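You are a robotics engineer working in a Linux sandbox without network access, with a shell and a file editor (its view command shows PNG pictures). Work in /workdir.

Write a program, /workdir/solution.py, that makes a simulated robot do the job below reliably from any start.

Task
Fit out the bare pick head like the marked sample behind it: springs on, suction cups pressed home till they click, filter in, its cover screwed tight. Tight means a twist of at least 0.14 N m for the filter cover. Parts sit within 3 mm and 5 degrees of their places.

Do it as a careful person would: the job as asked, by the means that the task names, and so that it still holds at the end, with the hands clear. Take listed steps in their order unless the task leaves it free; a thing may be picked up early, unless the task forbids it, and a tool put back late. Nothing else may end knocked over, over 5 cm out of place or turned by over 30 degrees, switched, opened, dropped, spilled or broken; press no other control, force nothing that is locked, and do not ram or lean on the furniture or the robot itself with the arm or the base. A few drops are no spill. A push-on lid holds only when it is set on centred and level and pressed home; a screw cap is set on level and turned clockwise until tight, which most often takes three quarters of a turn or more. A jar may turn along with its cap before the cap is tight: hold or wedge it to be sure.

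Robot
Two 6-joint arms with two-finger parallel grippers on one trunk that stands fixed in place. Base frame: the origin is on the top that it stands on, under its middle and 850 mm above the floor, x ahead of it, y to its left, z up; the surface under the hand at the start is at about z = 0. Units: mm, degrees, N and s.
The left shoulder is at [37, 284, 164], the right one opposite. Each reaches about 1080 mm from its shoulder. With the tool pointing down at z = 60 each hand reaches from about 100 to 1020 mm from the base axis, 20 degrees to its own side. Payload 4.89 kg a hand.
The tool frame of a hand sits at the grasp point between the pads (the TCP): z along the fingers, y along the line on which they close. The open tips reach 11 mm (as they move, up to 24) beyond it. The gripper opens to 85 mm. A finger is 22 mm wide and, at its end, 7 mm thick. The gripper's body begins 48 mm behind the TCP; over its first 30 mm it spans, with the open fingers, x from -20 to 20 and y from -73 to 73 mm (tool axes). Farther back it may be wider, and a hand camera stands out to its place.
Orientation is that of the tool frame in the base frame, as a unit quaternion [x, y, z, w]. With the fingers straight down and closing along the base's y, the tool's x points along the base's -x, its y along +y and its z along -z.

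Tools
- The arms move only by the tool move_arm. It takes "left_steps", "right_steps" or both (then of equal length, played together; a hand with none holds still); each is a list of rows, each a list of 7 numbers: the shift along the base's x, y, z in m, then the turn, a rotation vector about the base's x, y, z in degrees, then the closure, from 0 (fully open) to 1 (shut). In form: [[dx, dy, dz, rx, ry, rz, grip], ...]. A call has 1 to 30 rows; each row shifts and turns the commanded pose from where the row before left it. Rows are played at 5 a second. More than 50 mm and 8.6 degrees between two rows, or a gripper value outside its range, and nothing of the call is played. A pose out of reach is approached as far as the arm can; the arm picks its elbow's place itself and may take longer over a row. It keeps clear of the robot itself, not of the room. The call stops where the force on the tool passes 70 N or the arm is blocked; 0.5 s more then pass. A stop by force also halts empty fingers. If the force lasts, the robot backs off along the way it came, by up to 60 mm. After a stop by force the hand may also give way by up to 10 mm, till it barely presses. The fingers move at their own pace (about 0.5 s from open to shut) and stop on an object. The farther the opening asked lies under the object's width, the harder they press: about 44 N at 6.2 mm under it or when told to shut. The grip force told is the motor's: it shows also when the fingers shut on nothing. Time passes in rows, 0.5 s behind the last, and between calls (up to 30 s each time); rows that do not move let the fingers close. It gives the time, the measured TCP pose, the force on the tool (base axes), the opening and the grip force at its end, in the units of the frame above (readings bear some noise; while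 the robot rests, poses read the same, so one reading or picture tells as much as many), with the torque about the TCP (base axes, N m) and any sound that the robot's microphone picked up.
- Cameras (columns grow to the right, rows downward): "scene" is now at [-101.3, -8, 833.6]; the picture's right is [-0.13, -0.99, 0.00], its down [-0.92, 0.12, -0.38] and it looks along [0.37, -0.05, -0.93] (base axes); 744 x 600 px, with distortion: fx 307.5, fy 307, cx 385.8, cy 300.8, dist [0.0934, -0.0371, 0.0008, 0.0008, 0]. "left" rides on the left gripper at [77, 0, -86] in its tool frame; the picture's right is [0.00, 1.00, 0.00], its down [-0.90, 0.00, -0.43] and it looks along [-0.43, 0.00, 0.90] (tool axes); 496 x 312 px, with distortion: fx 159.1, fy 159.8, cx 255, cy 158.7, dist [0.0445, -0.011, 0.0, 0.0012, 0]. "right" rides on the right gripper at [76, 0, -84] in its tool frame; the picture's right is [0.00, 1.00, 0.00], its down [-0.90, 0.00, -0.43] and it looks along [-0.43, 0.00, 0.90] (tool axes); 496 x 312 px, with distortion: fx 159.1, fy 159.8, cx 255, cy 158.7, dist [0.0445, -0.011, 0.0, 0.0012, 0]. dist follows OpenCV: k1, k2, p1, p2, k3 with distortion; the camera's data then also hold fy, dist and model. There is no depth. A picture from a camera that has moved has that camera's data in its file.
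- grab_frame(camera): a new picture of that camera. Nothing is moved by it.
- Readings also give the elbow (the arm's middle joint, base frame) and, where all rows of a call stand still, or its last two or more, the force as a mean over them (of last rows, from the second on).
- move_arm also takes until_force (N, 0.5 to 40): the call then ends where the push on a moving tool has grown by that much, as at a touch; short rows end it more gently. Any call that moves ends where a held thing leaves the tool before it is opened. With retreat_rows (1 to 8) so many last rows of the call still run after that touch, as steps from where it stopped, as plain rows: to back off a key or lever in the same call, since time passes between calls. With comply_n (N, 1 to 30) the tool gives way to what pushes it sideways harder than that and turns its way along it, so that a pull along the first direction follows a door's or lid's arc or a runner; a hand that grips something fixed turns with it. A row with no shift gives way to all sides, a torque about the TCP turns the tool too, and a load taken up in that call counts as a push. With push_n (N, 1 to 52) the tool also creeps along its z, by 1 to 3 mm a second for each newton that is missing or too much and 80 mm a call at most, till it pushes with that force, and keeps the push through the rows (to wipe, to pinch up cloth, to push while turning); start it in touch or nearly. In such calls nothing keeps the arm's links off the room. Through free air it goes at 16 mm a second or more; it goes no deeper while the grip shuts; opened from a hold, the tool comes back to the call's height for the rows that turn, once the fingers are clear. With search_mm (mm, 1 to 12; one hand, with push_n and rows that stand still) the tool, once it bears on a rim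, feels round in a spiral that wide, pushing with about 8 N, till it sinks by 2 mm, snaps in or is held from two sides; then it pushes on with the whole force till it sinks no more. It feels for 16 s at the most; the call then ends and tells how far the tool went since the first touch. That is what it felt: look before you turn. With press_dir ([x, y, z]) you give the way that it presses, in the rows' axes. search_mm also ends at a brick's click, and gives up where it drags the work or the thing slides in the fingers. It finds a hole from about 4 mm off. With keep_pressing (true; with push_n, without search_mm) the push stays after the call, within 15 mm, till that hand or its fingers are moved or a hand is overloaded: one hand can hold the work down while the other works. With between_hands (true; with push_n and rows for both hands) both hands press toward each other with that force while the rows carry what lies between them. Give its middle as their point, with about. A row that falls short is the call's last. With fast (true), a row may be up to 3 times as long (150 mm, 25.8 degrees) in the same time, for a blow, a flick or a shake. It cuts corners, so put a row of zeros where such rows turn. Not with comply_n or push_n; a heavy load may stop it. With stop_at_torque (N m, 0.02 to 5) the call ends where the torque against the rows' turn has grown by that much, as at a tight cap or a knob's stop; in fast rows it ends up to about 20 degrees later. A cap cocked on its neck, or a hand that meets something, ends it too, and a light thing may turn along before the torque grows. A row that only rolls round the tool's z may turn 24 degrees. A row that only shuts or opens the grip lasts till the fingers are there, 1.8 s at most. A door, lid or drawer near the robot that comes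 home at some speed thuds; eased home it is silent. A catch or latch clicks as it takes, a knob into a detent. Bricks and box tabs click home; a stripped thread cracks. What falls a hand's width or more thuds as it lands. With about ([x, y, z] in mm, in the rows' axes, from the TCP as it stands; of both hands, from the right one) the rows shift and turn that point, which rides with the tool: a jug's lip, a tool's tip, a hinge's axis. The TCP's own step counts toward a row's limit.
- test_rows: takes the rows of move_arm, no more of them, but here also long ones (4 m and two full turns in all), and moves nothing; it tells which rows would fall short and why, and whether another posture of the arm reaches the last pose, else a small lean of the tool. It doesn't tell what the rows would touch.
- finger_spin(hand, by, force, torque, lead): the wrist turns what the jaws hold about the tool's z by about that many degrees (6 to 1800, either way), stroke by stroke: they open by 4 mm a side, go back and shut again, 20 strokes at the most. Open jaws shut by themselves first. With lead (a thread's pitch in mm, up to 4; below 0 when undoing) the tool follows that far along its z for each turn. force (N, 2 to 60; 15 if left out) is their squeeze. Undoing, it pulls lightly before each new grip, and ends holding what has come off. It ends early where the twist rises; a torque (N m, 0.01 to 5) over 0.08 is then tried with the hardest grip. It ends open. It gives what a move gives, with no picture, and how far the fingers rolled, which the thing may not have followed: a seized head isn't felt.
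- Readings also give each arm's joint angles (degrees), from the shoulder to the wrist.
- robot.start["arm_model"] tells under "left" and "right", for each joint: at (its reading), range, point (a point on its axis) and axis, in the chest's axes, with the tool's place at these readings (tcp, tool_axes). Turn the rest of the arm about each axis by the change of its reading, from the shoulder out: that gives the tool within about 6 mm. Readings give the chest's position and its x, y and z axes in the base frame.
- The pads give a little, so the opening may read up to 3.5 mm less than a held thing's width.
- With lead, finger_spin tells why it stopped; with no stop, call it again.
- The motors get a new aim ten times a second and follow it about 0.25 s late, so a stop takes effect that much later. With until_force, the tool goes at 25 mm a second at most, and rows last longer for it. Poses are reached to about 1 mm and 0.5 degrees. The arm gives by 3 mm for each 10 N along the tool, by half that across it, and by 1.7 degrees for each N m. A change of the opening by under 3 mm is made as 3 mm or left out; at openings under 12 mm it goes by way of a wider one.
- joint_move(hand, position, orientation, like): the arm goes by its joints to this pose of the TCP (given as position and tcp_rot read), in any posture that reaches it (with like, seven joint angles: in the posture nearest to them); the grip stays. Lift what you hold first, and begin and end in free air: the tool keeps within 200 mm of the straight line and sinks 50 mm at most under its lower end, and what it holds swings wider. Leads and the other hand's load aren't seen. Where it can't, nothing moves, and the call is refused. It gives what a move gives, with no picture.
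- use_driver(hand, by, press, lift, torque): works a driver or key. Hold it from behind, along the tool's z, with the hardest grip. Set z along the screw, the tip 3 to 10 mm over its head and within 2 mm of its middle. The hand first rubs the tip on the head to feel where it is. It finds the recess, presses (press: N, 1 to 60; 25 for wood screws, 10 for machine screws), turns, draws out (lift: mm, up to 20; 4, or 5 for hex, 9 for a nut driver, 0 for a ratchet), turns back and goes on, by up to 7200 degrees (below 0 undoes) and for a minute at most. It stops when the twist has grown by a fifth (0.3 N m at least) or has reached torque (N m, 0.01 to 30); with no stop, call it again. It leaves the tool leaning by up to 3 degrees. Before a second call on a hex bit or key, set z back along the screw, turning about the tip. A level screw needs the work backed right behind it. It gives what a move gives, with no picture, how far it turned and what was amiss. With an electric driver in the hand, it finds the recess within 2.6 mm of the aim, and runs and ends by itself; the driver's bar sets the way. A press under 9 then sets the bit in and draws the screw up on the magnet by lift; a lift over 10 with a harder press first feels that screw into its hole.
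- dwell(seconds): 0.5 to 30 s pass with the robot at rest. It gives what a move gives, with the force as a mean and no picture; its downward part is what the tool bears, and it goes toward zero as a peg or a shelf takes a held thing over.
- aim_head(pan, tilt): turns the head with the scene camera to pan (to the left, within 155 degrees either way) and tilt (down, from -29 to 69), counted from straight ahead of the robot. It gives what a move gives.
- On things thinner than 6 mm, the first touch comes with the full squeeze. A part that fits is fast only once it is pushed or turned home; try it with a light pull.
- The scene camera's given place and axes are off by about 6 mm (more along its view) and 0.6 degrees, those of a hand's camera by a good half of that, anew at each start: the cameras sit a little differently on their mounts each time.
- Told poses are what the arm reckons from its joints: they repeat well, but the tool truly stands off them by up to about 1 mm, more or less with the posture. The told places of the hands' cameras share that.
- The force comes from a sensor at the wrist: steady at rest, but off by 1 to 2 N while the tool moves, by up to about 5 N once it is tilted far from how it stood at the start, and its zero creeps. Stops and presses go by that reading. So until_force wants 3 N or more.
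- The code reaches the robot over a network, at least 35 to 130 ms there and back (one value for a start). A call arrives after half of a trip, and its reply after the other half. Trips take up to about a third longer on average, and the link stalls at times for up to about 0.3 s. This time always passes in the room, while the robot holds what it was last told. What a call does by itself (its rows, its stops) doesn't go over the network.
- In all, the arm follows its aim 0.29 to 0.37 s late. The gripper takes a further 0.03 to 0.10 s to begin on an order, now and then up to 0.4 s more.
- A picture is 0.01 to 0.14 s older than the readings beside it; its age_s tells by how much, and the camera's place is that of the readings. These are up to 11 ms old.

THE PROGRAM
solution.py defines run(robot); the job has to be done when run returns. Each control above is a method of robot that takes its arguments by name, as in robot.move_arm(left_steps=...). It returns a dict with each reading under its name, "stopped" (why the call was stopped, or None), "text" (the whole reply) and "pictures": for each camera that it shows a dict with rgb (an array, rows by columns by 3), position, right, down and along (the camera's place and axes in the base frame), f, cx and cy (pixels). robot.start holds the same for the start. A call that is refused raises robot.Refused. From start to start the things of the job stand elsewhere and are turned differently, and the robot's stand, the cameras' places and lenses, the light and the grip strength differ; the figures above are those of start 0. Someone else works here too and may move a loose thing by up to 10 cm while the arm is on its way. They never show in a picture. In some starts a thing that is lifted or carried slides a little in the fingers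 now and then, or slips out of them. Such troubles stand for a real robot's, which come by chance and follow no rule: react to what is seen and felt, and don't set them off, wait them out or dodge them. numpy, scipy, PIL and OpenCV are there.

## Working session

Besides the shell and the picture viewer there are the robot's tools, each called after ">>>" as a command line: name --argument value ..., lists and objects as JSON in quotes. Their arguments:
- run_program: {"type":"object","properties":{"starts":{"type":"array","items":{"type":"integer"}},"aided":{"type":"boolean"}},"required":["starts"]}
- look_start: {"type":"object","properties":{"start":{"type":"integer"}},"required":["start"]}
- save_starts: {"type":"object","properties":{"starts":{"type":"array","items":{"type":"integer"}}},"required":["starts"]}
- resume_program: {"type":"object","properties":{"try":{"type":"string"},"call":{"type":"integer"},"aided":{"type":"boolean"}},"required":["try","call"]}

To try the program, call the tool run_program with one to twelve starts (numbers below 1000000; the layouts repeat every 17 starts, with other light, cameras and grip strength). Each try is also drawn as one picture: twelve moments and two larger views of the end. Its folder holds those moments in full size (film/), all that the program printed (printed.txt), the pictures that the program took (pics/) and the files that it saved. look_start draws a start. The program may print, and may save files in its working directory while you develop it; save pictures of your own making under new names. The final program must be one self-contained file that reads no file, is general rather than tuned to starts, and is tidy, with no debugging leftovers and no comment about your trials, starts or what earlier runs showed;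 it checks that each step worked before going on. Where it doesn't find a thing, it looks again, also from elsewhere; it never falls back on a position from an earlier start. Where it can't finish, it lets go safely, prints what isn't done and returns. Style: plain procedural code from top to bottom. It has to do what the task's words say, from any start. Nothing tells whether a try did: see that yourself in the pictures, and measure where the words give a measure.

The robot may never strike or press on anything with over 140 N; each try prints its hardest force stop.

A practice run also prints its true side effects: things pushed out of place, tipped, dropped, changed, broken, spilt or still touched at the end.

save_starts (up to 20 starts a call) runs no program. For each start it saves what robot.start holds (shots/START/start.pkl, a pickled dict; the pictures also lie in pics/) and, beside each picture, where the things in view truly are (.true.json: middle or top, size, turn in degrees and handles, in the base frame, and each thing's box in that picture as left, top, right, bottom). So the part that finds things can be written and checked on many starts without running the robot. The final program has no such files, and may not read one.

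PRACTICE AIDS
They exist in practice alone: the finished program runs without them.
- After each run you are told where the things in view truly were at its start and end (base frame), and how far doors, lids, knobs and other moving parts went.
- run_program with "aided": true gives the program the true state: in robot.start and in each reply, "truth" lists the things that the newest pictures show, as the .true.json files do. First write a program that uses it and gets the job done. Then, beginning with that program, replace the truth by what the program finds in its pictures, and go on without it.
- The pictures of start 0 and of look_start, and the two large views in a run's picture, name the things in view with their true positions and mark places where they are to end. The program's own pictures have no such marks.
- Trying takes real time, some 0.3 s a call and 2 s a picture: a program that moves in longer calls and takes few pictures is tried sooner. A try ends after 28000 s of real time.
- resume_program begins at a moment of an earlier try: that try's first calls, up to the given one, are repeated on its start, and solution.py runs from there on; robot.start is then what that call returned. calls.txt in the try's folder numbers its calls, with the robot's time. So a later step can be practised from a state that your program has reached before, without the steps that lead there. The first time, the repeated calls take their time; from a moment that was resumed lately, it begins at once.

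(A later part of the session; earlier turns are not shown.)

View /workdir/view/a.png

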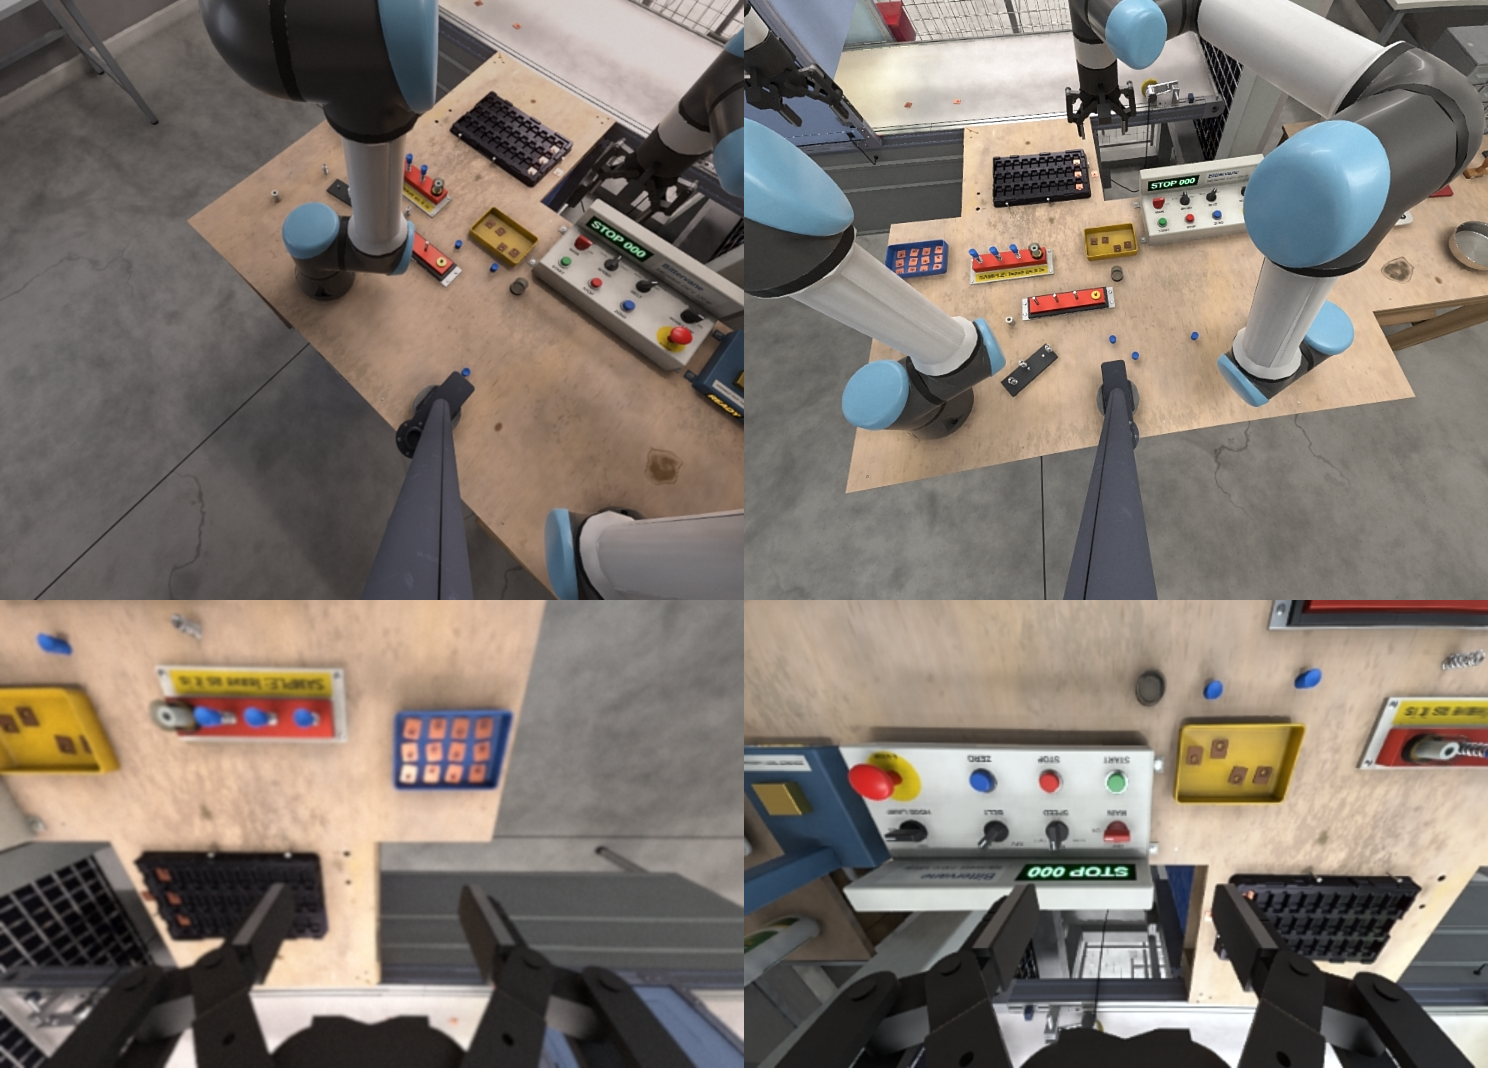

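```bash
cd /workdir; mkdir -p src; cat > src/a_top.py <<'EOF'
"""Fit out the bare pick head: three springs, three suction cups, the filter and its cover.

Lengths are in mm, angles in degrees and forces in N, all in the robot's base frame.
"""
from types import SimpleNamespace

import cv2
import numpy as np
from scipy import ndimage
from scipy.optimize import least_squares, minimize
from scipy.spatial.transform import Rotation

HANDS = ("left", "right")
SIDE = {"left": 1, "right": -1}
UP = np.array([0.0, 0.0, 1.0])
FULL_OPENING = 85.2
TRAVEL_HEIGHT = 150.0


class Trouble(Exception):
    """A step could not be done."""
EOF
cat > src/b_motion.py <<'EOF'


# ---------------------------------------------------------------- the arms

def wrap(angle):
    return (angle + 180.0) % 360.0 - 180.0


def heading(angle):
    return np.array([np.cos(np.radians(angle)), np.sin(np.radians(angle)), 0.0])


def tool_axes(yaw, tilt=0.0):
    """Tool frame with a level closing line; a positive tilt raises the camera's side."""
    return Rotation.from_euler("ZY", [yaw, tilt + 180.0], degrees=True).as_matrix()


def yaw_and_tilt(axes):
    yaw = np.degrees(np.arctan2(-axes[0, 1], axes[1, 1]))
    return yaw, np.degrees(np.arctan2(-axes[:, 2] @ heading(yaw), -axes[2, 2]))


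def pose(job, hand):
    return (np.array(job.reading[hand + "_position"], float),
            Rotation.from_quat(job.reading[hand + "_tcp_rot"]).as_matrix())


def tip_reach(opening):
    """How far the finger tips stand beyond the tool's centre point."""
    return float(np.interp(opening, [0, 18, 35, 55, 70, 85], [24.0, 24.2, 23.2, 19.9, 16.2, 10.8]))


def posture(job, hand, place, axes):
    """The arm's joint centres for a tool pose, or None where the joints do not allow it."""
    base, forward = job.bases[hand], axes[:, 2]
    wrist = place - 242.0 * forward
    reach = np.hypot(*(wrist - base)[:2])
    if reach < 145.0:
        return None
    swing = np.degrees(np.arctan2(*(wrist - base)[1::-1]) + SIDE[hand] * np.arcsin(134.0 / reach))
    ahead, across = heading(swing), heading(swing + 90.0)
    link = np.cross(forward, across)
    if np.linalg.norm(link) < 0.3:
        return None
    link /= np.linalg.norm(link)
    out, rise = (wrist - 100.0 * link - base) @ ahead, (wrist - 100.0 * link - base)[2]
    span = np.hypot(out, rise)
    roll = np.degrees(np.arctan2(axes[:, 1] @ link, -axes[:, 0] @ link))
    if not 128.0 < span < 800.0 or abs(roll) > 171.0 or abs(swing) > 165.0:
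        return None
    lift = np.arctan2(rise, out) + np.arccos((425.0 ** 2 + span ** 2 - 392.0 ** 2) / (850.0 * span))
    elbow = base + 425.0 * (np.cos(lift) * ahead + np.sin(lift) * UP)
    return SimpleNamespace(swing=swing, inward=-SIDE[hand] * across, elbow=elbow, wrist=wrist,
                           bend=wrist - 100.0 * link, forearm_end=base + out * ahead + rise * UP)


def line_gap(points, start, end):
    along = np.clip((points - start) @ (end - start) / ((end - start) @ (end - start)), 0.0, 1.0)
    return np.linalg.norm(points - start - along[:, None] * (end - start), axis=1)


def hand_boxes(opening):
    """Boxes (low corner, high corner) round the hand's +y half, in the tool frame."""
    tip, half = tip_reach(opening), opening / 2.0
    return np.array([[[-11, half, tip - 20], [11, half + 7.5, tip]],
                     [[-11, half, tip - 38], [11, half + 14, tip - 20]],
                     [[-16, half, tip - 52], [16, half + 26, tip - 36]],
                     [[-20, 0, -100], [20, min(half + 48, 73), tip - 52]],
                     [[-40, 0, -290], [40, 42, -72]],
                     [[30, 0, -125], [100, 24, -68]]], float)


def body_gap(job, hand, place, axes, opening):
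    """Rough distance from the hand and wrist to the robot's own base, upper arms and mast."""
    arm = posture(job, hand, place, axes)
    if arm is None:
        return -np.inf
    wide = min(opening / 2.0 + 48.0, 73.0) - 20.0
    balls = np.array([[0, opening / 2, 5, 14], [0, -opening / 2, 5, 14], [0, wide, -60, 22], [0, -wide, -60, 22],
                      [0, 0, -95, 42], [0, 0, -145, 42], [0, 0, -195, 42], [0, 0, -242, 50], [77, 0, -90, 22]])
    centres = np.vstack([place + balls[:, :3] @ axes.T, arm.bend])
    radii = np.append(balls[:, 3], 50.0)
    base, other = job.bases[hand], job.bases[HANDS[hand == "left"]]
    inward = posture(job, HANDS[hand == "left"], *pose(job, HANDS[hand == "left"]))
    rods = [(base * [1, 1, 0], base, 70.0), (base, base + 145.0 * arm.inward, 62.0),
            (base + 138.0 * arm.inward, arm.elbow + 138.0 * arm.inward, 54.0),
            (other * [1, 1, 0], other, 70.0), (np.zeros(3), 130.0 * UP, 62.0), (np.zeros(3), 800.0 * UP, 40.0)]
    if inward is not None:
        rods += [(other, other + 145.0 * inward.inward, 62.0),
                 (other + 138.0 * inward.inward, inward.elbow + 138.0 * inward.inward, 54.0)]
    return min((line_gap(centres, start, end) - radii - radius).min() for start, end, radius in rods)


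def route(job, hand, start, goal, height=TRAVEL_HEIGHT):
    """Poses from start to goal: up, round the arm's base with the tool upright, and down."""
    base, ends = job.bases[hand], []
    for place, axes in (start, goal):
        arm = posture(job, hand, place, axes)
        bearing = np.degrees(np.arctan2(*(place - base)[1::-1]))
        swing = bearing if arm is None else arm.swing
        yaw, tilt = yaw_and_tilt(axes)
        ends.append(np.array([np.hypot(*(place - base)[:2]), bearing, place[2], swing + wrap(yaw - swing), tilt]))
    first, last = ends
    raised = [np.r_[end[:2], max(end[2], height), end[3:]] for end in ends]
    keys = [first, *raised, last]
    if abs(last[3] - first[3]) > 20.0 or abs(last[1] - first[1]) > 20.0:
        keys[2:2] = [np.r_[max(end[0], 300.0), end[1:4], 0.0] for end in raised]
    poses = []
    for here, there in zip(keys, keys[1:]):
        change = there - here
        length = np.linalg.norm([change[0], np.radians(change[1]) * max(here[0], there[0]), change[2]])
        if length < 0.01 and np.hypot(*change[3:]) < 0.01:
            continue
        count = int(max(length / 45.0, np.hypot(*change[3:]) / 7.5)) + 1
        for key in np.linspace(here, there, count + 1)[1:]:
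            poses.append((base * [1, 1, 0] + key[0] * heading(key[1]) + key[2] * UP, tool_axes(*key[3:])))
    return poses or [goal]


def closure(opening):
    return float(np.clip(1.0 - opening / FULL_OPENING, 0.0, 1.0))


def rows_through(start, poses, opening):
    rows = []
    for (place, axes), (next_place, next_axes) in zip([start] + poses, poses):
        turn = Rotation.from_matrix(next_axes @ axes.T).as_rotvec(degrees=True)
        rows.append([*((next_place - place) / 1000.0).tolist(), *turn.tolist(), closure(opening)])
    return rows


def passable(job, hand, poses, opening):
    """Whether the arm can follow these poses from where it is."""
    if any(posture(job, hand, *each) is None for each in poses[len(poses) // 2:]):
        return False
    few = [poses[i] for i in np.unique(np.linspace(0, len(poses) - 1, 30).round().astype(int))]
    try:
        reply = job.robot.test_rows(**{hand + "_steps": rows_through(pose(job, hand), few, opening)})
    except job.robot.Refused:
        return False
    return "fall short" not in reply["text"]


def play(job, hand, rows, **options):
    """Play rows; tells whether they were stopped. Sounds are noted in job.heard."""
    for first in range(0, len(rows), 30):
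        job.reading = job.robot.move_arm(**{hand + "_steps": rows[first:first + 30]}, **options)
        job.heard += [line for line in job.reading["text"].splitlines() if line.startswith("heard")]
        if job.reading["stopped"]:
            return True
    return False


def follow(job, hand, poses, opening):
    stopped = play(job, hand, rows_through(pose(job, hand), poses, opening))
    if stopped or np.linalg.norm(pose(job, hand)[0] - poses[-1][0]) > 4.0:
        raise Trouble(f"the {hand} hand did not get where it was sent")


def travel(job, hand, goal, opening, height=TRAVEL_HEIGHT, then=()):
    """Go to a pose if the arm can get there and on through the poses in `then`."""
    poses = route(job, hand, pose(job, hand), goal, height)
    if not passable(job, hand, poses + list(then), opening):
        return False
    follow(job, hand, poses, opening)
    return True


def shift(job, hand, offset, opening, stride=20.0, **options):
    count = int(np.linalg.norm(offset) / stride) + 1
    row = [*(np.asarray(offset, float) / count / 1000.0).tolist(), 0.0, 0.0, 0.0, closure(opening)]
    return play(job, hand, [row] * count, **options)


def set_fingers(job, hand, opening):
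    shift(job, hand, np.zeros(3), opening)
    return job.reading[hand + "_grip_width"]


def settle(job, hand, place, opening, within=0.3):
    """Work off the joints' friction until the tool stands over the place."""
    for gain in (1.0, 0.7, 0.7, 0.5, 0.5, 0.5, 0.5):
        error = place - pose(job, hand)[0]
        if np.hypot(*error[:2]) < within and abs(error[2]) < 1.0:
            break
        shift(job, hand, gain * error, opening)


def park(job, hand):
    """Take a hand up and out to its own side, clear of the other arm and of the head camera's view."""
    goal = job.bases[hand] * [1, 1, 0] + 380.0 * heading(55.0 * SIDE[hand]) + 330.0 * UP
    if np.linalg.norm(pose(job, hand)[0] - goal) < 10.0:
        return
    for height in (330.0, TRAVEL_HEIGHT, 230.0):
        if travel(job, hand, (goal, tool_axes(55.0 * SIDE[hand])), FULL_OPENING, height):
            return
    raise Trouble(f"the {hand} hand cannot be taken out of the way")
EOF
cat > src/dev_collect.py <<'EOF'

import pickle, time
np.set_printoptions(suppress=True, precision=1, linewidth=200)
LOG = []
def snap(job, cam, tag, **kw):
    g = job.robot.grab_frame(camera=cam)
    p = dict(g['pictures'][cam]); p.update(hand=cam, tag=tag, truth=[t for t in g.get('truth', []) if any(k in t['name'] for k in ('spring', 'cup', 'filter', 'head', 'board'))], **kw)
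    if cam != 'scene': p['tool'] = pose(job, cam); p['width'] = job.reading[cam + '_grip_width']
    LOG.append(p); return p
def cam_goal(spot, yaw, tilt=0):
    axes = tool_axes(yaw, tilt)
    return np.array(spot, float) - axes @ [77, 0, -86], axes
def run(robot):
    job = SimpleNamespace(robot=robot, reading=robot.start, heard=[])
    job.bases = {h: np.array(robot.start['arm_model'][h]['point'][0]) + robot.start['chest position'] for h in HANDS}
    for h in HANDS: park(job, h)
    job.reading = robot.aim_head(pan=10, tilt=66)
    snap(job, 'scene', 'scene')
    tests = []
    def known():
        d = {}
        for p in LOG:
            for t in p['truth']:
                if not any(k[0] == t['name'] and np.hypot(k[1] - t['centre'][0], k[2] - t['centre'][1]) < 3 for k in d): d[(t['name'], *t['centre'][:2])] = t
        return list(d.values())
    hy = None
    for yy in (0, 100, 300):
        if travel(job, 'right', cam_goal([230, yy, 330], 30), 85): snap(job, 'right', 'find')
        hs = [t for t in known() if 'head' in t['name']]
        if hs: hy = hs[0]['centre'][1]; break
    print('head y', hy)
    done = set()
    for h in ('right', 'left'):
        n = 0
        for yaw, dy, z, tilt in [(0, 0, 160, 0), (0, 0, 112, 0), (-80, -25, 112, 0), (-40, 30, 112, 0), (40, -30, 112, 0), (80, 25, 112, 0), (0, -55, 112, 0), (0, 55, 112, 0), (130, 0, 112, 0), (-130, 0, 112, 0), (0, 0, 135, 25)]:
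            if travel(job, h, (np.array([275., hy + dy, z]), tool_axes(yaw, tilt)), 85, 110): snap(job, h, 'cal'); n += 1
        print(h, 'cal views', n)
        for y in hy + np.arange(-400, 401, 160):
            if (y > 0) != (h == 'left'): continue
            for x in (110, 300):
                for yaw in (0, -40 * SIDE[h], 40 * SIDE[h], -80 * SIDE[h], 80 * SIDE[h]):
                    g = cam_goal([x, y, 286], yaw)
                    if body_gap(job, h, *g, 85) > -10 and travel(job, h, g, 85): snap(job, h, 'survey'); break
                else: print('no survey view', h, x, y)
        for t in known():
            if 'head' in t['name'] or 'board' in t['name']: continue
            c = np.array(t['centre'])
            if (c[1] > 40) != (h == 'left'): continue
            top = t['foot_top_z'][1]
            cands = []
            for tilt in (0, 15, -15, 30, 45, 60):
                for yaw in range(0, 360, 15):
                    ax = tool_axes(yaw, tilt); pl = np.r_[c[:2], top - 6] - ax[:, 2] * 17
                    gap = body_gap(job, h, pl, ax, 35)
                    if gap > -25: cands.append((abs(tilt) + max(0, 20 - gap) * 2 + abs(wrap(yaw - posture(job, h, pl, ax).swing)) / 20, gap, yaw, tilt, pl, ax))
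            cands.sort(key=lambda v: v[0])
            k = 0
            for cost, gap, yaw, tilt, pl, ax in cands[:40]:
                k += 1
                hov = pl + UP * (50 if tilt >= 0 else 90)
                ok = travel(job, h, (hov, ax), 35, then=[(pl, ax)])
                tests.append((gap, ok))
                if ok: break
            print(t['name'], c, h, 'ok' if ok else 'FAILED', 'tries', k, 'gap', round(gap), 'yaw', yaw, 'tilt', tilt, 'r', round(np.hypot(*(c - job.bases[h])[:2])))
            if ok: snap(job, h, 'hover', part=t)
            n = 0
            for tl, hz in ((0, 190), (25, 160), (40, 160), (25, 220)):
                cs = sorted((-min(body_gap(job, h, *cam_goal([*c[:2], hz], y2, tl), 85), 30) + abs(wrap(y2 - yaw)) / 20, y2) for y2 in range(0, 360, 30))
                for cost, y2 in cs[:3]:
                    g = cam_goal([*c[:2], hz], y2, tl)
                    g[0][2] = max(g[0][2], 105)
                    if cost < 15 and travel(job, h, g, 85): snap(job, h, 'nadir', part=t); n = 1; break
                if n: break
            if not n: print('   no nadir view')
        park(job, h)
    print('tests', [(round(g), o) for g, o in tests if not o or g < 15])
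    snap(job, 'scene', 'scene')
    pickle.dump(LOG, open('log.pkl', 'wb'))
EOF
cat src/a_top.py src/b_motion.py src/dev_collect.py > solution.py; python3 - <<'EOF'
import pickle, numpy as np
import solution as s
from types import SimpleNamespace
for k in (0,3,12):
    st=pickle.load(open(f'shots/{k}/start.pkl','rb'))
    job=SimpleNamespace(reading=st); job.bases={h: np.array(st['arm_model'][h]['point'][0]) + st['chest position'] for h in s.HANDS}
    for h in s.HANDS:
        a=s.posture(job,h,*s.pose(job,h)); print(h,a.swing,st[h+'_joint angles'][0],a.elbow+7*a.inward,st[h+'_elbow'], s.yaw_and_tilt(s.pose(job,h)[1]))
print(s.tool_axes(0), s.yaw_and_tilt(s.tool_axes(50,30)), s.tool_axes(0,30)@[77,0,-86])
EOF
```

```text
left -9.533386680335433 9.5 [ 59.8 413.  589. ] [60.0, 413.2, 588.7] (np.float64(-0.0), np.float64(0.0))
right 11.925177621596433 12.0 [  75.3 -409.5  588.7] [75.0, -410.1, 589.1] (np.float64(-0.0), np.float64(0.0))
left 70.21571215995178 -70.2 [ 44.6 356.4 584. ] [45.0, 356.0, 584.0] (np.float64(-0.0), np.float64(0.0))
right 37.267855540430034 37.3 [  73.8 -400.8  588.4] [74.1, -401.1, 587.8] (np.float64(-0.0), np.float64(-0.11459152082900123))
left 38.65827478942734 -38.7 [ 55.  406.9 589. ] [54.9, 407.1, 589.0] (np.float64(-0.0), np.float64(0.0))
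right 33.58234997642858 33.6 [ 139.5 -359.   577.3] [139.1, -359.1, 577.2] (np.float64(-0.0), np.float64(-0.11459152082900123))
[[-1.  0.  0.]
 [ 0.  1.  0.]
 [-0.  0. -1.]] (np.float64(50.00000000000001), np.float64(30.00000000000001)) [-23.7   0.  113. ]
```

>>> run_program --starts '[12]' --aided true

```text
start 12: the program ran to its end; ended at 153 s after 147 calls; force stops 0; side effects: none; picture: runs/011_start12/film.png
truly, at the start (base frame, mm): spindle spring middle [277.0, 654.0, 15.0], turned -159.0 degrees; spindle spring middle [338.0, 392.0, 15.0], turned 104.0 degrees; filter cartridge middle [123.0, 685.0, 13.0], turned -32.0 degrees; suction cup middle [355.0, 229.0, 10.0], turned -175.0 degrees; suction cup middle [364.0, 120.0, 10.0], turned -115.0 degrees; suction cup middle [110.0, 4.0, 10.0], turned 95.0 degrees; filter cover middle [362.0, 45.0, 19.0], turned -145.0 degrees; start button middle [462.0, 5.0, 62.0], slid to -0.0 (shut 0.0, open 4.0); main switch middle [528.0, 5.0, 66.0], turned to 90.0 degrees (shut 0.0, open 90.0); stop button middle [462.0, -75.0, 62.0], slid to -0.0 (shut 0.0, open 4.0); speed dial middle [528.0, -75.0, 66.0], turned to 0.0 degrees (shut -60.0, open 60.0); zero button middle [462.0, -155.0, 62.0], slid to -0.0 (shut 0.0, open 4.0); direction switch middle [528.0, -155.0, 66.0], turned to 45.0 degrees (shut -45.0, open 45.0); copper contact middle [500.0, 654.0, 5.0], turned 81.0 degrees; tarnished contact middle [438.0, 111.0, 5.0], turned 86.0 degrees; copper contact middle [470.0, 654.0, 5.0], turned 97.0 degrees
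truly, at the end (base frame, mm): spindle spring middle [277.0, 654.0, 15.0], turned -159.0 degrees; spindle spring middle [269.0, 541.0, 23.0], turned -82.0 degrees; spindle spring middle [338.0, 392.0, 15.0], turned 104.0 degrees; filter cartridge middle [123.0, 685.0, 13.0], turned -32.0 degrees; suction cup middle [355.0, 229.0, 10.0], turned -175.0 degrees; suction cup middle [364.0, 120.0, 10.0], turned -115.0 degrees; suction cup middle [110.0, 4.0, 10.0], turned 95.0 degrees; filter cover middle [362.0, 45.0, 19.0], turned -145.0 degrees; parts scale tare button middle [394.0, -695.0, 19.0], slid to -0.0 (shut 0.0, open 2.0); steel parts dish middle [260.0, -840.0, 21.0], turned -90.0 degrees; copper contact middle [440.0, 721.0, 5.0], turned 86.0 degrees; copper contact middle [440.0, 753.0, 5.0], turned -84.0 degrees; copper contact middle [440.0, 690.0, 5.0], turned -92.0 degrees; blue parts tray middle [470.0, 705.0, 14.0], turned -90.0 degrees; copper contact middle [470.0, 721.0, 5.0], turned 85.0 degrees; copper contact middle [470.0, 756.0, 5.0], turned -80.0 degrees
truly, parts that move: start button slides from 0 (shut) to 4 (open) mm: -0 at the start, -0 to -0 on the way, -0 at the end; main switch turns from 0 (shut) to 90 (open) degrees: 90 at the start, 90 to 90 on the way, 90 at the end; stop button slides from 0 (shut) to 4 (open) mm: -0 at the start, -0 to -0 on the way, -0 at the end; speed dial turns from -60 (shut) to 60 (open) degrees: 0 at the start, 0 to 0 on the way, 0 at the end; zero button slides from 0 (shut) to 4 (open) mm: -0 at the start, -0 to -0 on the way, -0 at the end; direction switch turns from -45 (shut) to 45 (open) degrees: 45 at the start, 45 to 45 on the way, 45 at the end; emergency stop slides from 0 (shut) to 8 (open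) mm: 0 at the start, 0 to 0 on the way, 0 at the end; hood lamp switch turns from 0 (shut) to 90 (open) degrees: 90 at the start, 90 to 90 on the way, 90 at the end
head y 300.0
right cal views 1
suction cup [110.   4.  10.] right ok tries 1 gap 29 yaw 150 tilt -15 r 427
left cal views 11
no survey view left 110 380.0
spindle spring [277. 654.  15.] left ok tries 1 gap 101 yaw 75 tilt 0 r 319
spindle spring [338. 392.  15.] left ok tries 1 gap 69 yaw 30 tilt 0 r 279
filter cartridge [123. 685.  13.] left ok tries 1 gap 61 yaw 105 tilt 0 r 272
suction cup [355. 229.  10.] left ok tries 1 gap 123 yaw 345 tilt 0 r 351
suction cup [364. 120.  10.] left ok tries 1 gap 181 yaw 330 tilt 0 r 427
filter cover [362.  45.  19.] left ok tries 1 gap 208 yaw 330 tilt 0 r 481
spindle spring [269. 541.  23.] left ok tries 1 gap 43 yaw 60 tilt 0 r 241
tests []
```

```bash
cd /workdir && ls && ls runs && cat src/a_top.py src/b_motion.py
```

```text
base.py
cal4.pkl
fit1.py
fit2.py
fit3.py
out.sh
pics
runs
sheet.py
shots
solution.py
src
start0
view
vis0.py
zoom.py
002_start3
003_start3
004_start4
005_start4
006_start4
007_start4
008_start4
009_start4
010_start4
011_start12
"""Fit out the bare pick head: three springs, three suction cups, the filter and its cover.

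Lengths are in mm, angles in degrees and forces in N, all in the robot's base frame.
"""
from types import SimpleNamespace

import cv2
import numpy as np
from scipy import ndimage
from scipy.optimize import least_squares, minimize
from scipy.spatial.transform import Rotation

HANDS = ("left", "right")
SIDE = {"left": 1, "right": -1}
UP = np.array([0.0, 0.0, 1.0])
FULL_OPENING = 85.2
TRAVEL_HEIGHT = 150.0


class Trouble(Exception):
    """A step could not be done."""


# ---------------------------------------------------------------- the arms

def wrap(angle):
    return (angle + 180.0) % 360.0 - 180.0


def heading(angle):
    return np.array([np.cos(np.radians(angle)), np.sin(np.radians(angle)), 0.0])


def tool_axes(yaw, tilt=0.0):
    """Tool frame with a level closing line; a positive tilt raises the camera's side."""
    return Rotation.from_euler("ZY", [yaw, tilt + 180.0], degrees=True).as_matrix()


def yaw_and_tilt(axes):
    yaw = np.degrees(np.arctan2(-axes[0, 1], axes[1, 1]))
    return yaw, np.degrees(np.arctan2(-axes[:, 2] @ heading(yaw), -axes[2, 2]))


def pose(job, hand):
    return (np.array(job.reading[hand + "_position"], float),
            Rotation.from_quat(job.reading[hand + "_tcp_rot"]).as_matrix())


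def tip_reach(opening):
    """How far the finger tips stand beyond the tool's centre point."""
    return float(np.interp(opening, [0, 18, 35, 55, 70, 85], [24.0, 24.2, 23.2, 19.9, 16.2, 10.8]))


def posture(job, hand, place, axes):
    """The arm's joint centres for a tool pose, or None where the joints do not allow it."""
    base, forward = job.bases[hand], axes[:, 2]
    wrist = place - 242.0 * forward
    reach = np.hypot(*(wrist - base)[:2])
    if reach < 145.0:
        return None
    swing = np.degrees(np.arctan2(*(wrist - base)[1::-1]) + SIDE[hand] * np.arcsin(134.0 / reach))
    ahead, across = heading(swing), heading(swing + 90.0)
    link = np.cross(forward, across)
    if np.linalg.norm(link) < 0.3:
        return None
    link /= np.linalg.norm(link)
    out, rise = (wrist - 100.0 * link - base) @ ahead, (wrist - 100.0 * link - base)[2]
    span = np.hypot(out, rise)
    roll = np.degrees(np.arctan2(axes[:, 1] @ link, -axes[:, 0] @ link))
    if not 128.0 < span < 800.0 or abs(roll) > 171.0 or abs(swing) > 165.0:
        return None
    lift = np.arctan2(rise, out) + np.arccos((425.0 ** 2 + span ** 2 - 392.0 ** 2) / (850.0 * span))
    elbow = base + 425.0 * (np.cos(lift) * ahead + np.sin(lift) * UP)
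    return SimpleNamespace(swing=swing, inward=-SIDE[hand] * across, elbow=elbow, wrist=wrist,
                           bend=wrist - 100.0 * link, forearm_end=base + out * ahead + rise * UP)


def line_gap(points, start, end):
    along = np.clip((points - start) @ (end - start) / ((end - start) @ (end - start)), 0.0, 1.0)
    return np.linalg.norm(points - start - along[:, None] * (end - start), axis=1)


def hand_boxes(opening):
    """Boxes (low corner, high corner) round the hand's +y half, in the tool frame."""
    tip, half = tip_reach(opening), opening / 2.0
    return np.array([[[-11, half, tip - 20], [11, half + 7.5, tip]],
                     [[-11, half, tip - 38], [11, half + 14, tip - 20]],
                     [[-16, half, tip - 52], [16, half + 26, tip - 36]],
                     [[-20, 0, -100], [20, min(half + 48, 73), tip - 52]],
                     [[-40, 0, -290], [40, 42, -72]],
                     [[30, 0, -125], [100, 24, -68]]], float)


def body_gap(job, hand, place, axes, opening):
    """Rough distance from the hand and wrist to the robot's own base, upper arms and mast."""
    arm = posture(job, hand, place, axes)
    if arm is None:
        return -np.inf
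    wide = min(opening / 2.0 + 48.0, 73.0) - 20.0
    balls = np.array([[0, opening / 2, 5, 14], [0, -opening / 2, 5, 14], [0, wide, -60, 22], [0, -wide, -60, 22],
                      [0, 0, -95, 42], [0, 0, -145, 42], [0, 0, -195, 42], [0, 0, -242, 50], [77, 0, -90, 22]])
    centres = np.vstack([place + balls[:, :3] @ axes.T, arm.bend])
    radii = np.append(balls[:, 3], 50.0)
    base, other = job.bases[hand], job.bases[HANDS[hand == "left"]]
    inward = posture(job, HANDS[hand == "left"], *pose(job, HANDS[hand == "left"]))
    rods = [(base * [1, 1, 0], base, 70.0), (base, base + 145.0 * arm.inward, 62.0),
            (base + 138.0 * arm.inward, arm.elbow + 138.0 * arm.inward, 54.0),
            (other * [1, 1, 0], other, 70.0), (np.zeros(3), 130.0 * UP, 62.0), (np.zeros(3), 800.0 * UP, 40.0)]
    if inward is not None:
        rods += [(other, other + 145.0 * inward.inward, 62.0),
                 (other + 138.0 * inward.inward, inward.elbow + 138.0 * inward.inward, 54.0)]
    return min((line_gap(centres, start, end) - radii - radius).min() for start, end, radius in rods)


def route(job, hand, start, goal, height=TRAVEL_HEIGHT):
    """Poses from start to goal: up, round the arm's base with the tool upright, and down."""
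    base, ends = job.bases[hand], []
    for place, axes in (start, goal):
        arm = posture(job, hand, place, axes)
        bearing = np.degrees(np.arctan2(*(place - base)[1::-1]))
        swing = bearing if arm is None else arm.swing
        yaw, tilt = yaw_and_tilt(axes)
        ends.append(np.array([np.hypot(*(place - base)[:2]), bearing, place[2], swing + wrap(yaw - swing), tilt]))
    first, last = ends
    raised = [np.r_[end[:2], max(end[2], height), end[3:]] for end in ends]
    keys = [first, *raised, last]
    if abs(last[3] - first[3]) > 20.0 or abs(last[1] - first[1]) > 20.0:
        keys[2:2] = [np.r_[max(end[0], 300.0), end[1:4], 0.0] for end in raised]
    poses = []
    for here, there in zip(keys, keys[1:]):
        change = there - here
        length = np.linalg.norm([change[0], np.radians(change[1]) * max(here[0], there[0]), change[2]])
        if length < 0.01 and np.hypot(*change[3:]) < 0.01:
            continue
        count = int(max(length / 45.0, np.hypot(*change[3:]) / 7.5)) + 1
        for key in np.linspace(here, there, count + 1)[1:]:
            poses.append((base * [1, 1, 0] + key[0] * heading(key[1]) + key[2] * UP, tool_axes(*key[3:])))
    return poses or [goal]


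def closure(opening):
    return float(np.clip(1.0 - opening / FULL_OPENING, 0.0, 1.0))


def rows_through(start, poses, opening):
    rows = []
    for (place, axes), (next_place, next_axes) in zip([start] + poses, poses):
        turn = Rotation.from_matrix(next_axes @ axes.T).as_rotvec(degrees=True)
        rows.append([*((next_place - place) / 1000.0).tolist(), *turn.tolist(), closure(opening)])
    return rows


def passable(job, hand, poses, opening):
    """Whether the arm can follow these poses from where it is."""
    if any(posture(job, hand, *each) is None for each in poses[len(poses) // 2:]):
        return False
    few = [poses[i] for i in np.unique(np.linspace(0, len(poses) - 1, 30).round().astype(int))]
    try:
        reply = job.robot.test_rows(**{hand + "_steps": rows_through(pose(job, hand), few, opening)})
    except job.robot.Refused:
        return False
    return "fall short" not in reply["text"]


def play(job, hand, rows, **options):
    """Play rows; tells whether they were stopped. Sounds are noted in job.heard."""
    for first in range(0, len(rows), 30):
        job.reading = job.robot.move_arm(**{hand + "_steps": rows[first:first + 30]}, **options)
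        job.heard += [line for line in job.reading["text"].splitlines() if line.startswith("heard")]
        if job.reading["stopped"]:
            return True
    return False


def follow(job, hand, poses, opening):
    stopped = play(job, hand, rows_through(pose(job, hand), poses, opening))
    if stopped or np.linalg.norm(pose(job, hand)[0] - poses[-1][0]) > 4.0:
        raise Trouble(f"the {hand} hand did not get where it was sent")


def travel(job, hand, goal, opening, height=TRAVEL_HEIGHT, then=()):
    """Go to a pose if the arm can get there and on through the poses in `then`."""
    poses = route(job, hand, pose(job, hand), goal, height)
    if not passable(job, hand, poses + list(then), opening):
        return False
    follow(job, hand, poses, opening)
    return True


def shift(job, hand, offset, opening, stride=20.0, **options):
    count = int(np.linalg.norm(offset) / stride) + 1
    row = [*(np.asarray(offset, float) / count / 1000.0).tolist(), 0.0, 0.0, 0.0, closure(opening)]
    return play(job, hand, [row] * count, **options)


def set_fingers(job, hand, opening):
    shift(job, hand, np.zeros(3), opening)
    return job.reading[hand + "_grip_width"]


def settle(job, hand, place, opening, within=0.3):
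    """Work off the joints' friction until the tool stands over the place."""
    for gain in (1.0, 0.7, 0.7, 0.5, 0.5, 0.5, 0.5):
        error = place - pose(job, hand)[0]
        if np.hypot(*error[:2]) < within and abs(error[2]) < 1.0:
            break
        shift(job, hand, gain * error, opening)


def park(job, hand):
    """Take a hand up and out to its own side, clear of the other arm and of the head camera's view."""
    goal = job.bases[hand] * [1, 1, 0] + 380.0 * heading(55.0 * SIDE[hand]) + 330.0 * UP
    if np.linalg.norm(pose(job, hand)[0] - goal) < 10.0:
        return
    for height in (330.0, TRAVEL_HEIGHT, 230.0):
        if travel(job, hand, (goal, tool_axes(55.0 * SIDE[hand])), FULL_OPENING, height):
            return
    raise Trouble(f"the {hand} hand cannot be taken out of the way")
```

```bash
cd /workdir && cat src/dev_collect.py && cat vis0.py && cat fit1.py && cat runs/011_start12/printed.txt | cut -c1-200 | head -80
```

```text
import pickle, time
np.set_printoptions(suppress=True, precision=1, linewidth=200)
LOG = []
def snap(job, cam, tag, **kw):
    g = job.robot.grab_frame(camera=cam)
    p = dict(g['pictures'][cam]); p.update(hand=cam, tag=tag, truth=[t for t in g.get('truth', []) if any(k in t['name'] for k in ('spring', 'cup', 'filter', 'head', 'board'))], **kw)
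    if cam != 'scene': p['tool'] = pose(job, cam); p['width'] = job.reading[cam + '_grip_width']
    LOG.append(p); return p
def cam_goal(spot, yaw, tilt=0):
    axes = tool_axes(yaw, tilt)
    return np.array(spot, float) - axes @ [77, 0, -86], axes
def run(robot):
    job = SimpleNamespace(robot=robot, reading=robot.start, heard=[])
    job.bases = {h: np.array(robot.start['arm_model'][h]['point'][0]) + robot.start['chest position'] for h in HANDS}
    for h in HANDS: park(job, h)
    job.reading = robot.aim_head(pan=10, tilt=66)
    snap(job, 'scene', 'scene')
    tests = []
    def known():
        d = {}
        for p in LOG:
            for t in p['truth']:
                if not any(k[0] == t['name'] and np.hypot(k[1] - t['centre'][0], k[2] - t['centre'][1]) < 3 for k in d): d[(t['name'], *t['centre'][:2])] = t
        return list(d.values())
    hy = None
    for yy in (0, 100, 300):
        if travel(job, 'right', cam_goal([230, yy, 330], 30), 85): snap(job, 'right', 'find')
        hs = [t for t in known() if 'head' in t['name']]
        if hs: hy = hs[0]['centre'][1]; break
    print('head y', hy)
    done = set()
    for h in ('right', 'left'):
        n = 0
        for yaw, dy, z, tilt in [(0, 0, 160, 0), (0, 0, 112, 0), (-80, -25, 112, 0), (-40, 30, 112, 0), (40, -30, 112, 0), (80, 25, 112, 0), (0, -55, 112, 0), (0, 55, 112, 0), (130, 0, 112, 0), (-130, 0, 112, 0), (0, 0, 135, 25)]:
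            if travel(job, h, (np.array([275., hy + dy, z]), tool_axes(yaw, tilt)), 85, 110): snap(job, h, 'cal'); n += 1
        print(h, 'cal views', n)
        for y in hy + np.arange(-400, 401, 160):
            if (y > 0) != (h == 'left'): continue
            for x in (110, 300):
                for yaw in (0, -40 * SIDE[h], 40 * SIDE[h], -80 * SIDE[h], 80 * SIDE[h]):
                    g = cam_goal([x, y, 286], yaw)
                    if body_gap(job, h, *g, 85) > -10 and travel(job, h, g, 85): snap(job, h, 'survey'); break
                else: print('no survey view', h, x, y)
        for t in known():
            if 'head' in t['name'] or 'board' in t['name']: continue
            c = np.array(t['centre'])
            if (c[1] > 40) != (h == 'left'): continue
            top = t['foot_top_z'][1]
            cands = []
            for tilt in (0, 15, -15, 30, 45, 60):
                for yaw in range(0, 360, 15):
                    ax = tool_axes(yaw, tilt); pl = np.r_[c[:2], top - 6] - ax[:, 2] * 17
                    gap = body_gap(job, h, pl, ax, 35)
                    if gap > -25: cands.append((abs(tilt) + max(0, 20 - gap) * 2 + abs(wrap(yaw - posture(job, h, pl, ax).swing)) / 20, gap, yaw, tilt, pl, ax))
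            cands.sort(key=lambda v: v[0])
            k = 0
            for cost, gap, yaw, tilt, pl, ax in cands[:40]:
                k += 1
                hov = pl + UP * (50 if tilt >= 0 else 90)
                ok = travel(job, h, (hov, ax), 35, then=[(pl, ax)])
                tests.append((gap, ok))
                if ok: break
            print(t['name'], c, h, 'ok' if ok else 'FAILED', 'tries', k, 'gap', round(gap), 'yaw', yaw, 'tilt', tilt, 'r', round(np.hypot(*(c - job.bases[h])[:2])))
            if ok: snap(job, h, 'hover', part=t)
            n = 0
            for tl, hz in ((0, 190), (25, 160), (40, 160), (25, 220)):
                cs = sorted((-min(body_gap(job, h, *cam_goal([*c[:2], hz], y2, tl), 85), 30) + abs(wrap(y2 - yaw)) / 20, y2) for y2 in range(0, 360, 30))
                for cost, y2 in cs[:3]:
                    g = cam_goal([*c[:2], hz], y2, tl)
                    g[0][2] = max(g[0][2], 105)
                    if cost < 15 and travel(job, h, g, 85): snap(job, h, 'nadir', part=t); n = 1; break
                if n: break
            if not n: print('   no nadir view')
        park(job, h)
    print('tests', [(round(g), o) for g, o in tests if not o or g < 15])
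    snap(job, 'scene', 'scene')
    pickle.dump(LOG, open('log.pkl', 'wb'))
import numpy as np, cv2, pickle, json, glob
from scipy.spatial.transform import Rotation as Rot
from scipy.optimize import least_squares
from scipy.ndimage import map_coordinates
np.set_printoptions(suppress=True, linewidth=200, precision=2)
def cam_of(p, c=np.zeros(6)):
    C = np.array([p['right'], p['down'], p['along']])
    return np.array(p['position']) + C.T @ c[:3], Rot.from_rotvec(c[3:], degrees=True).as_matrix().T @ C
def proj(p, P, c=np.zeros(6)):
    o, C = cam_of(p, c)
    q = (np.asarray(P, float) - o) @ C.T
    x, y = q[..., 0] / q[..., 2], q[..., 1] / q[..., 2]
    k1, k2, p1, p2, k3 = p['dist']; r2 = x * x + y * y
    s = 1 + r2 * (k1 + r2 * (k2 + r2 * k3))
    return np.stack([p['f'] * (x * s + 2 * p1 * x * y + p2 * (r2 + 2 * x * x)) + p['cx'], p['fy'] * (y * s + p1 * (r2 + 2 * y * y) + 2 * p2 * x * y) + p['cy']], -1)
def samp(F, uv):
    return map_coordinates(F, [uv[..., 1], uv[..., 0]], order=3, mode='nearest')
def find_edge(F, uv, n, reach):
    s = np.arange(-reach - 1, reach + 1.01, 0.25)
    prof = samp(F, uv[:, None] + s[None, :, None] * n[:, None])
    g = prof[:, :-4] - prof[:, 4:]; s = s[2:-2]
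    k = np.clip(g.argmax(1), 1, g.shape[1] - 2); i = np.arange(len(k))
    a, b, c = g[i, k - 1], g[i, k], g[i, k + 1]
    off = s[k] + 0.25 * np.clip(0.5 * (a - c) / np.minimum(a - 2 * b + c, -1e-9), -1, 1)
    return uv + off[:, None] * n, b
def load_run(run, ids):
    out = []
    for i in ids:
        f = glob.glob(f'{run}/pics/{i:03d}_*.png')[0]
        p = json.load(open(f[:-4] + '.json')); p['rgb'] = cv2.imread(f)[..., ::-1].copy(); out.append(p)
    return out
from vis0 import *
import sys
L=pickle.load(open('runs/004_start4/log.pkl','rb'))
gam=float(sys.argv[1])
def rect(x):
    hx,hy,yaw,z,l,w=x
    t=np.linspace(-.47,.47,30); s=np.linspace(-.35,.35,10)
    P=[];N=[]
    for sg in (-1,1):
        P+= [[sg*w/2,l*a,0] for a in t]; N+=[[sg,0,0]]*len(t)
        P+= [[w*a,sg*l/2,0] for a in s]; N+=[[0,sg,0]]*len(s)
    R=Rot.from_euler('z',yaw,degrees=True)
    return R.apply(P)+[hx,hy,z], R.apply(N)
res={}
for hand in ['right','left']:
    V=[p for p in L if p['hand']==hand and p['tag']=='cal']
    for p in V:
        f=(p['rgb']/255.)**gam; p['F']=f[...,0]-f[...,1]
    x=np.r_[275,0,0,28,200,44,np.zeros(6)]
    for reach in [6,4,2,1.5,1.5]:
        obs=[]
        for p in V:
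            P,N=rect(x[:6]); uv=proj(p,P,x[6:]); T=np.cross(N,[0,0,1]); t=proj(p,P+T*.1,x[6:])-uv; n=np.c_[-t[:,1],t[:,0]]; n/=np.linalg.norm(n,axis=1)[:,None]
            n*=np.sign(((proj(p,P+N*.1,x[6:])-uv)*n).sum(1))[:,None]
            e,g=find_edge(p['F'],uv,n,reach)
            ok=(g>0.03)&(uv[:,0]>8)&(uv[:,0]<488)&(uv[:,1]>8)&(uv[:,1]<180)
            obs.append((e,n,ok))
        def r(x,split=False):
            P,N=rect(x[:6]); o=[((proj(p,P,x[6:])-e)*n).sum(1)[ok] for p,(e,n,ok) in zip(V,obs)]
            return o if split else np.concatenate(o)
        s=least_squares(r,x,loss='cauchy',f_scale=0.3); x=s.x
    print(hand,x,'sd',np.sqrt(np.diag(np.linalg.inv(s.jac.T@s.jac)))*.25, [round(float(np.median(abs(o))),2) for o in r(x,True)])
    res[hand]=x
pickle.dump(res,open('cal4.pkl','wb'))
head y 300.0
right cal views 1
suction cup [110.   4.  10.] right ok tries 1 gap 29 yaw 150 tilt -15 r 427
left cal views 11
no survey view left 110 380.0
spindle spring [277. 654.  15.] left ok tries 1 gap 101 yaw 75 tilt 0 r 319
spindle spring [338. 392.  15.] left ok tries 1 gap 69 yaw 30 tilt 0 r 279
filter cartridge [123. 685.  13.] left ok tries 1 gap 61 yaw 105 tilt 0 r 272
suction cup [355. 229.  10.] left ok tries 1 gap 123 yaw 345 tilt 0 r 351
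suction cup [364. 120.  10.] left ok tries 1 gap 181 yaw 330 tilt 0 r 427
filter cover [362.  45.  19.] left ok tries 1 gap 208 yaw 330 tilt 0 r 481
spindle spring [269. 541.  23.] left ok tries 1 gap 43 yaw 60 tilt 0 r 241
tests []
```

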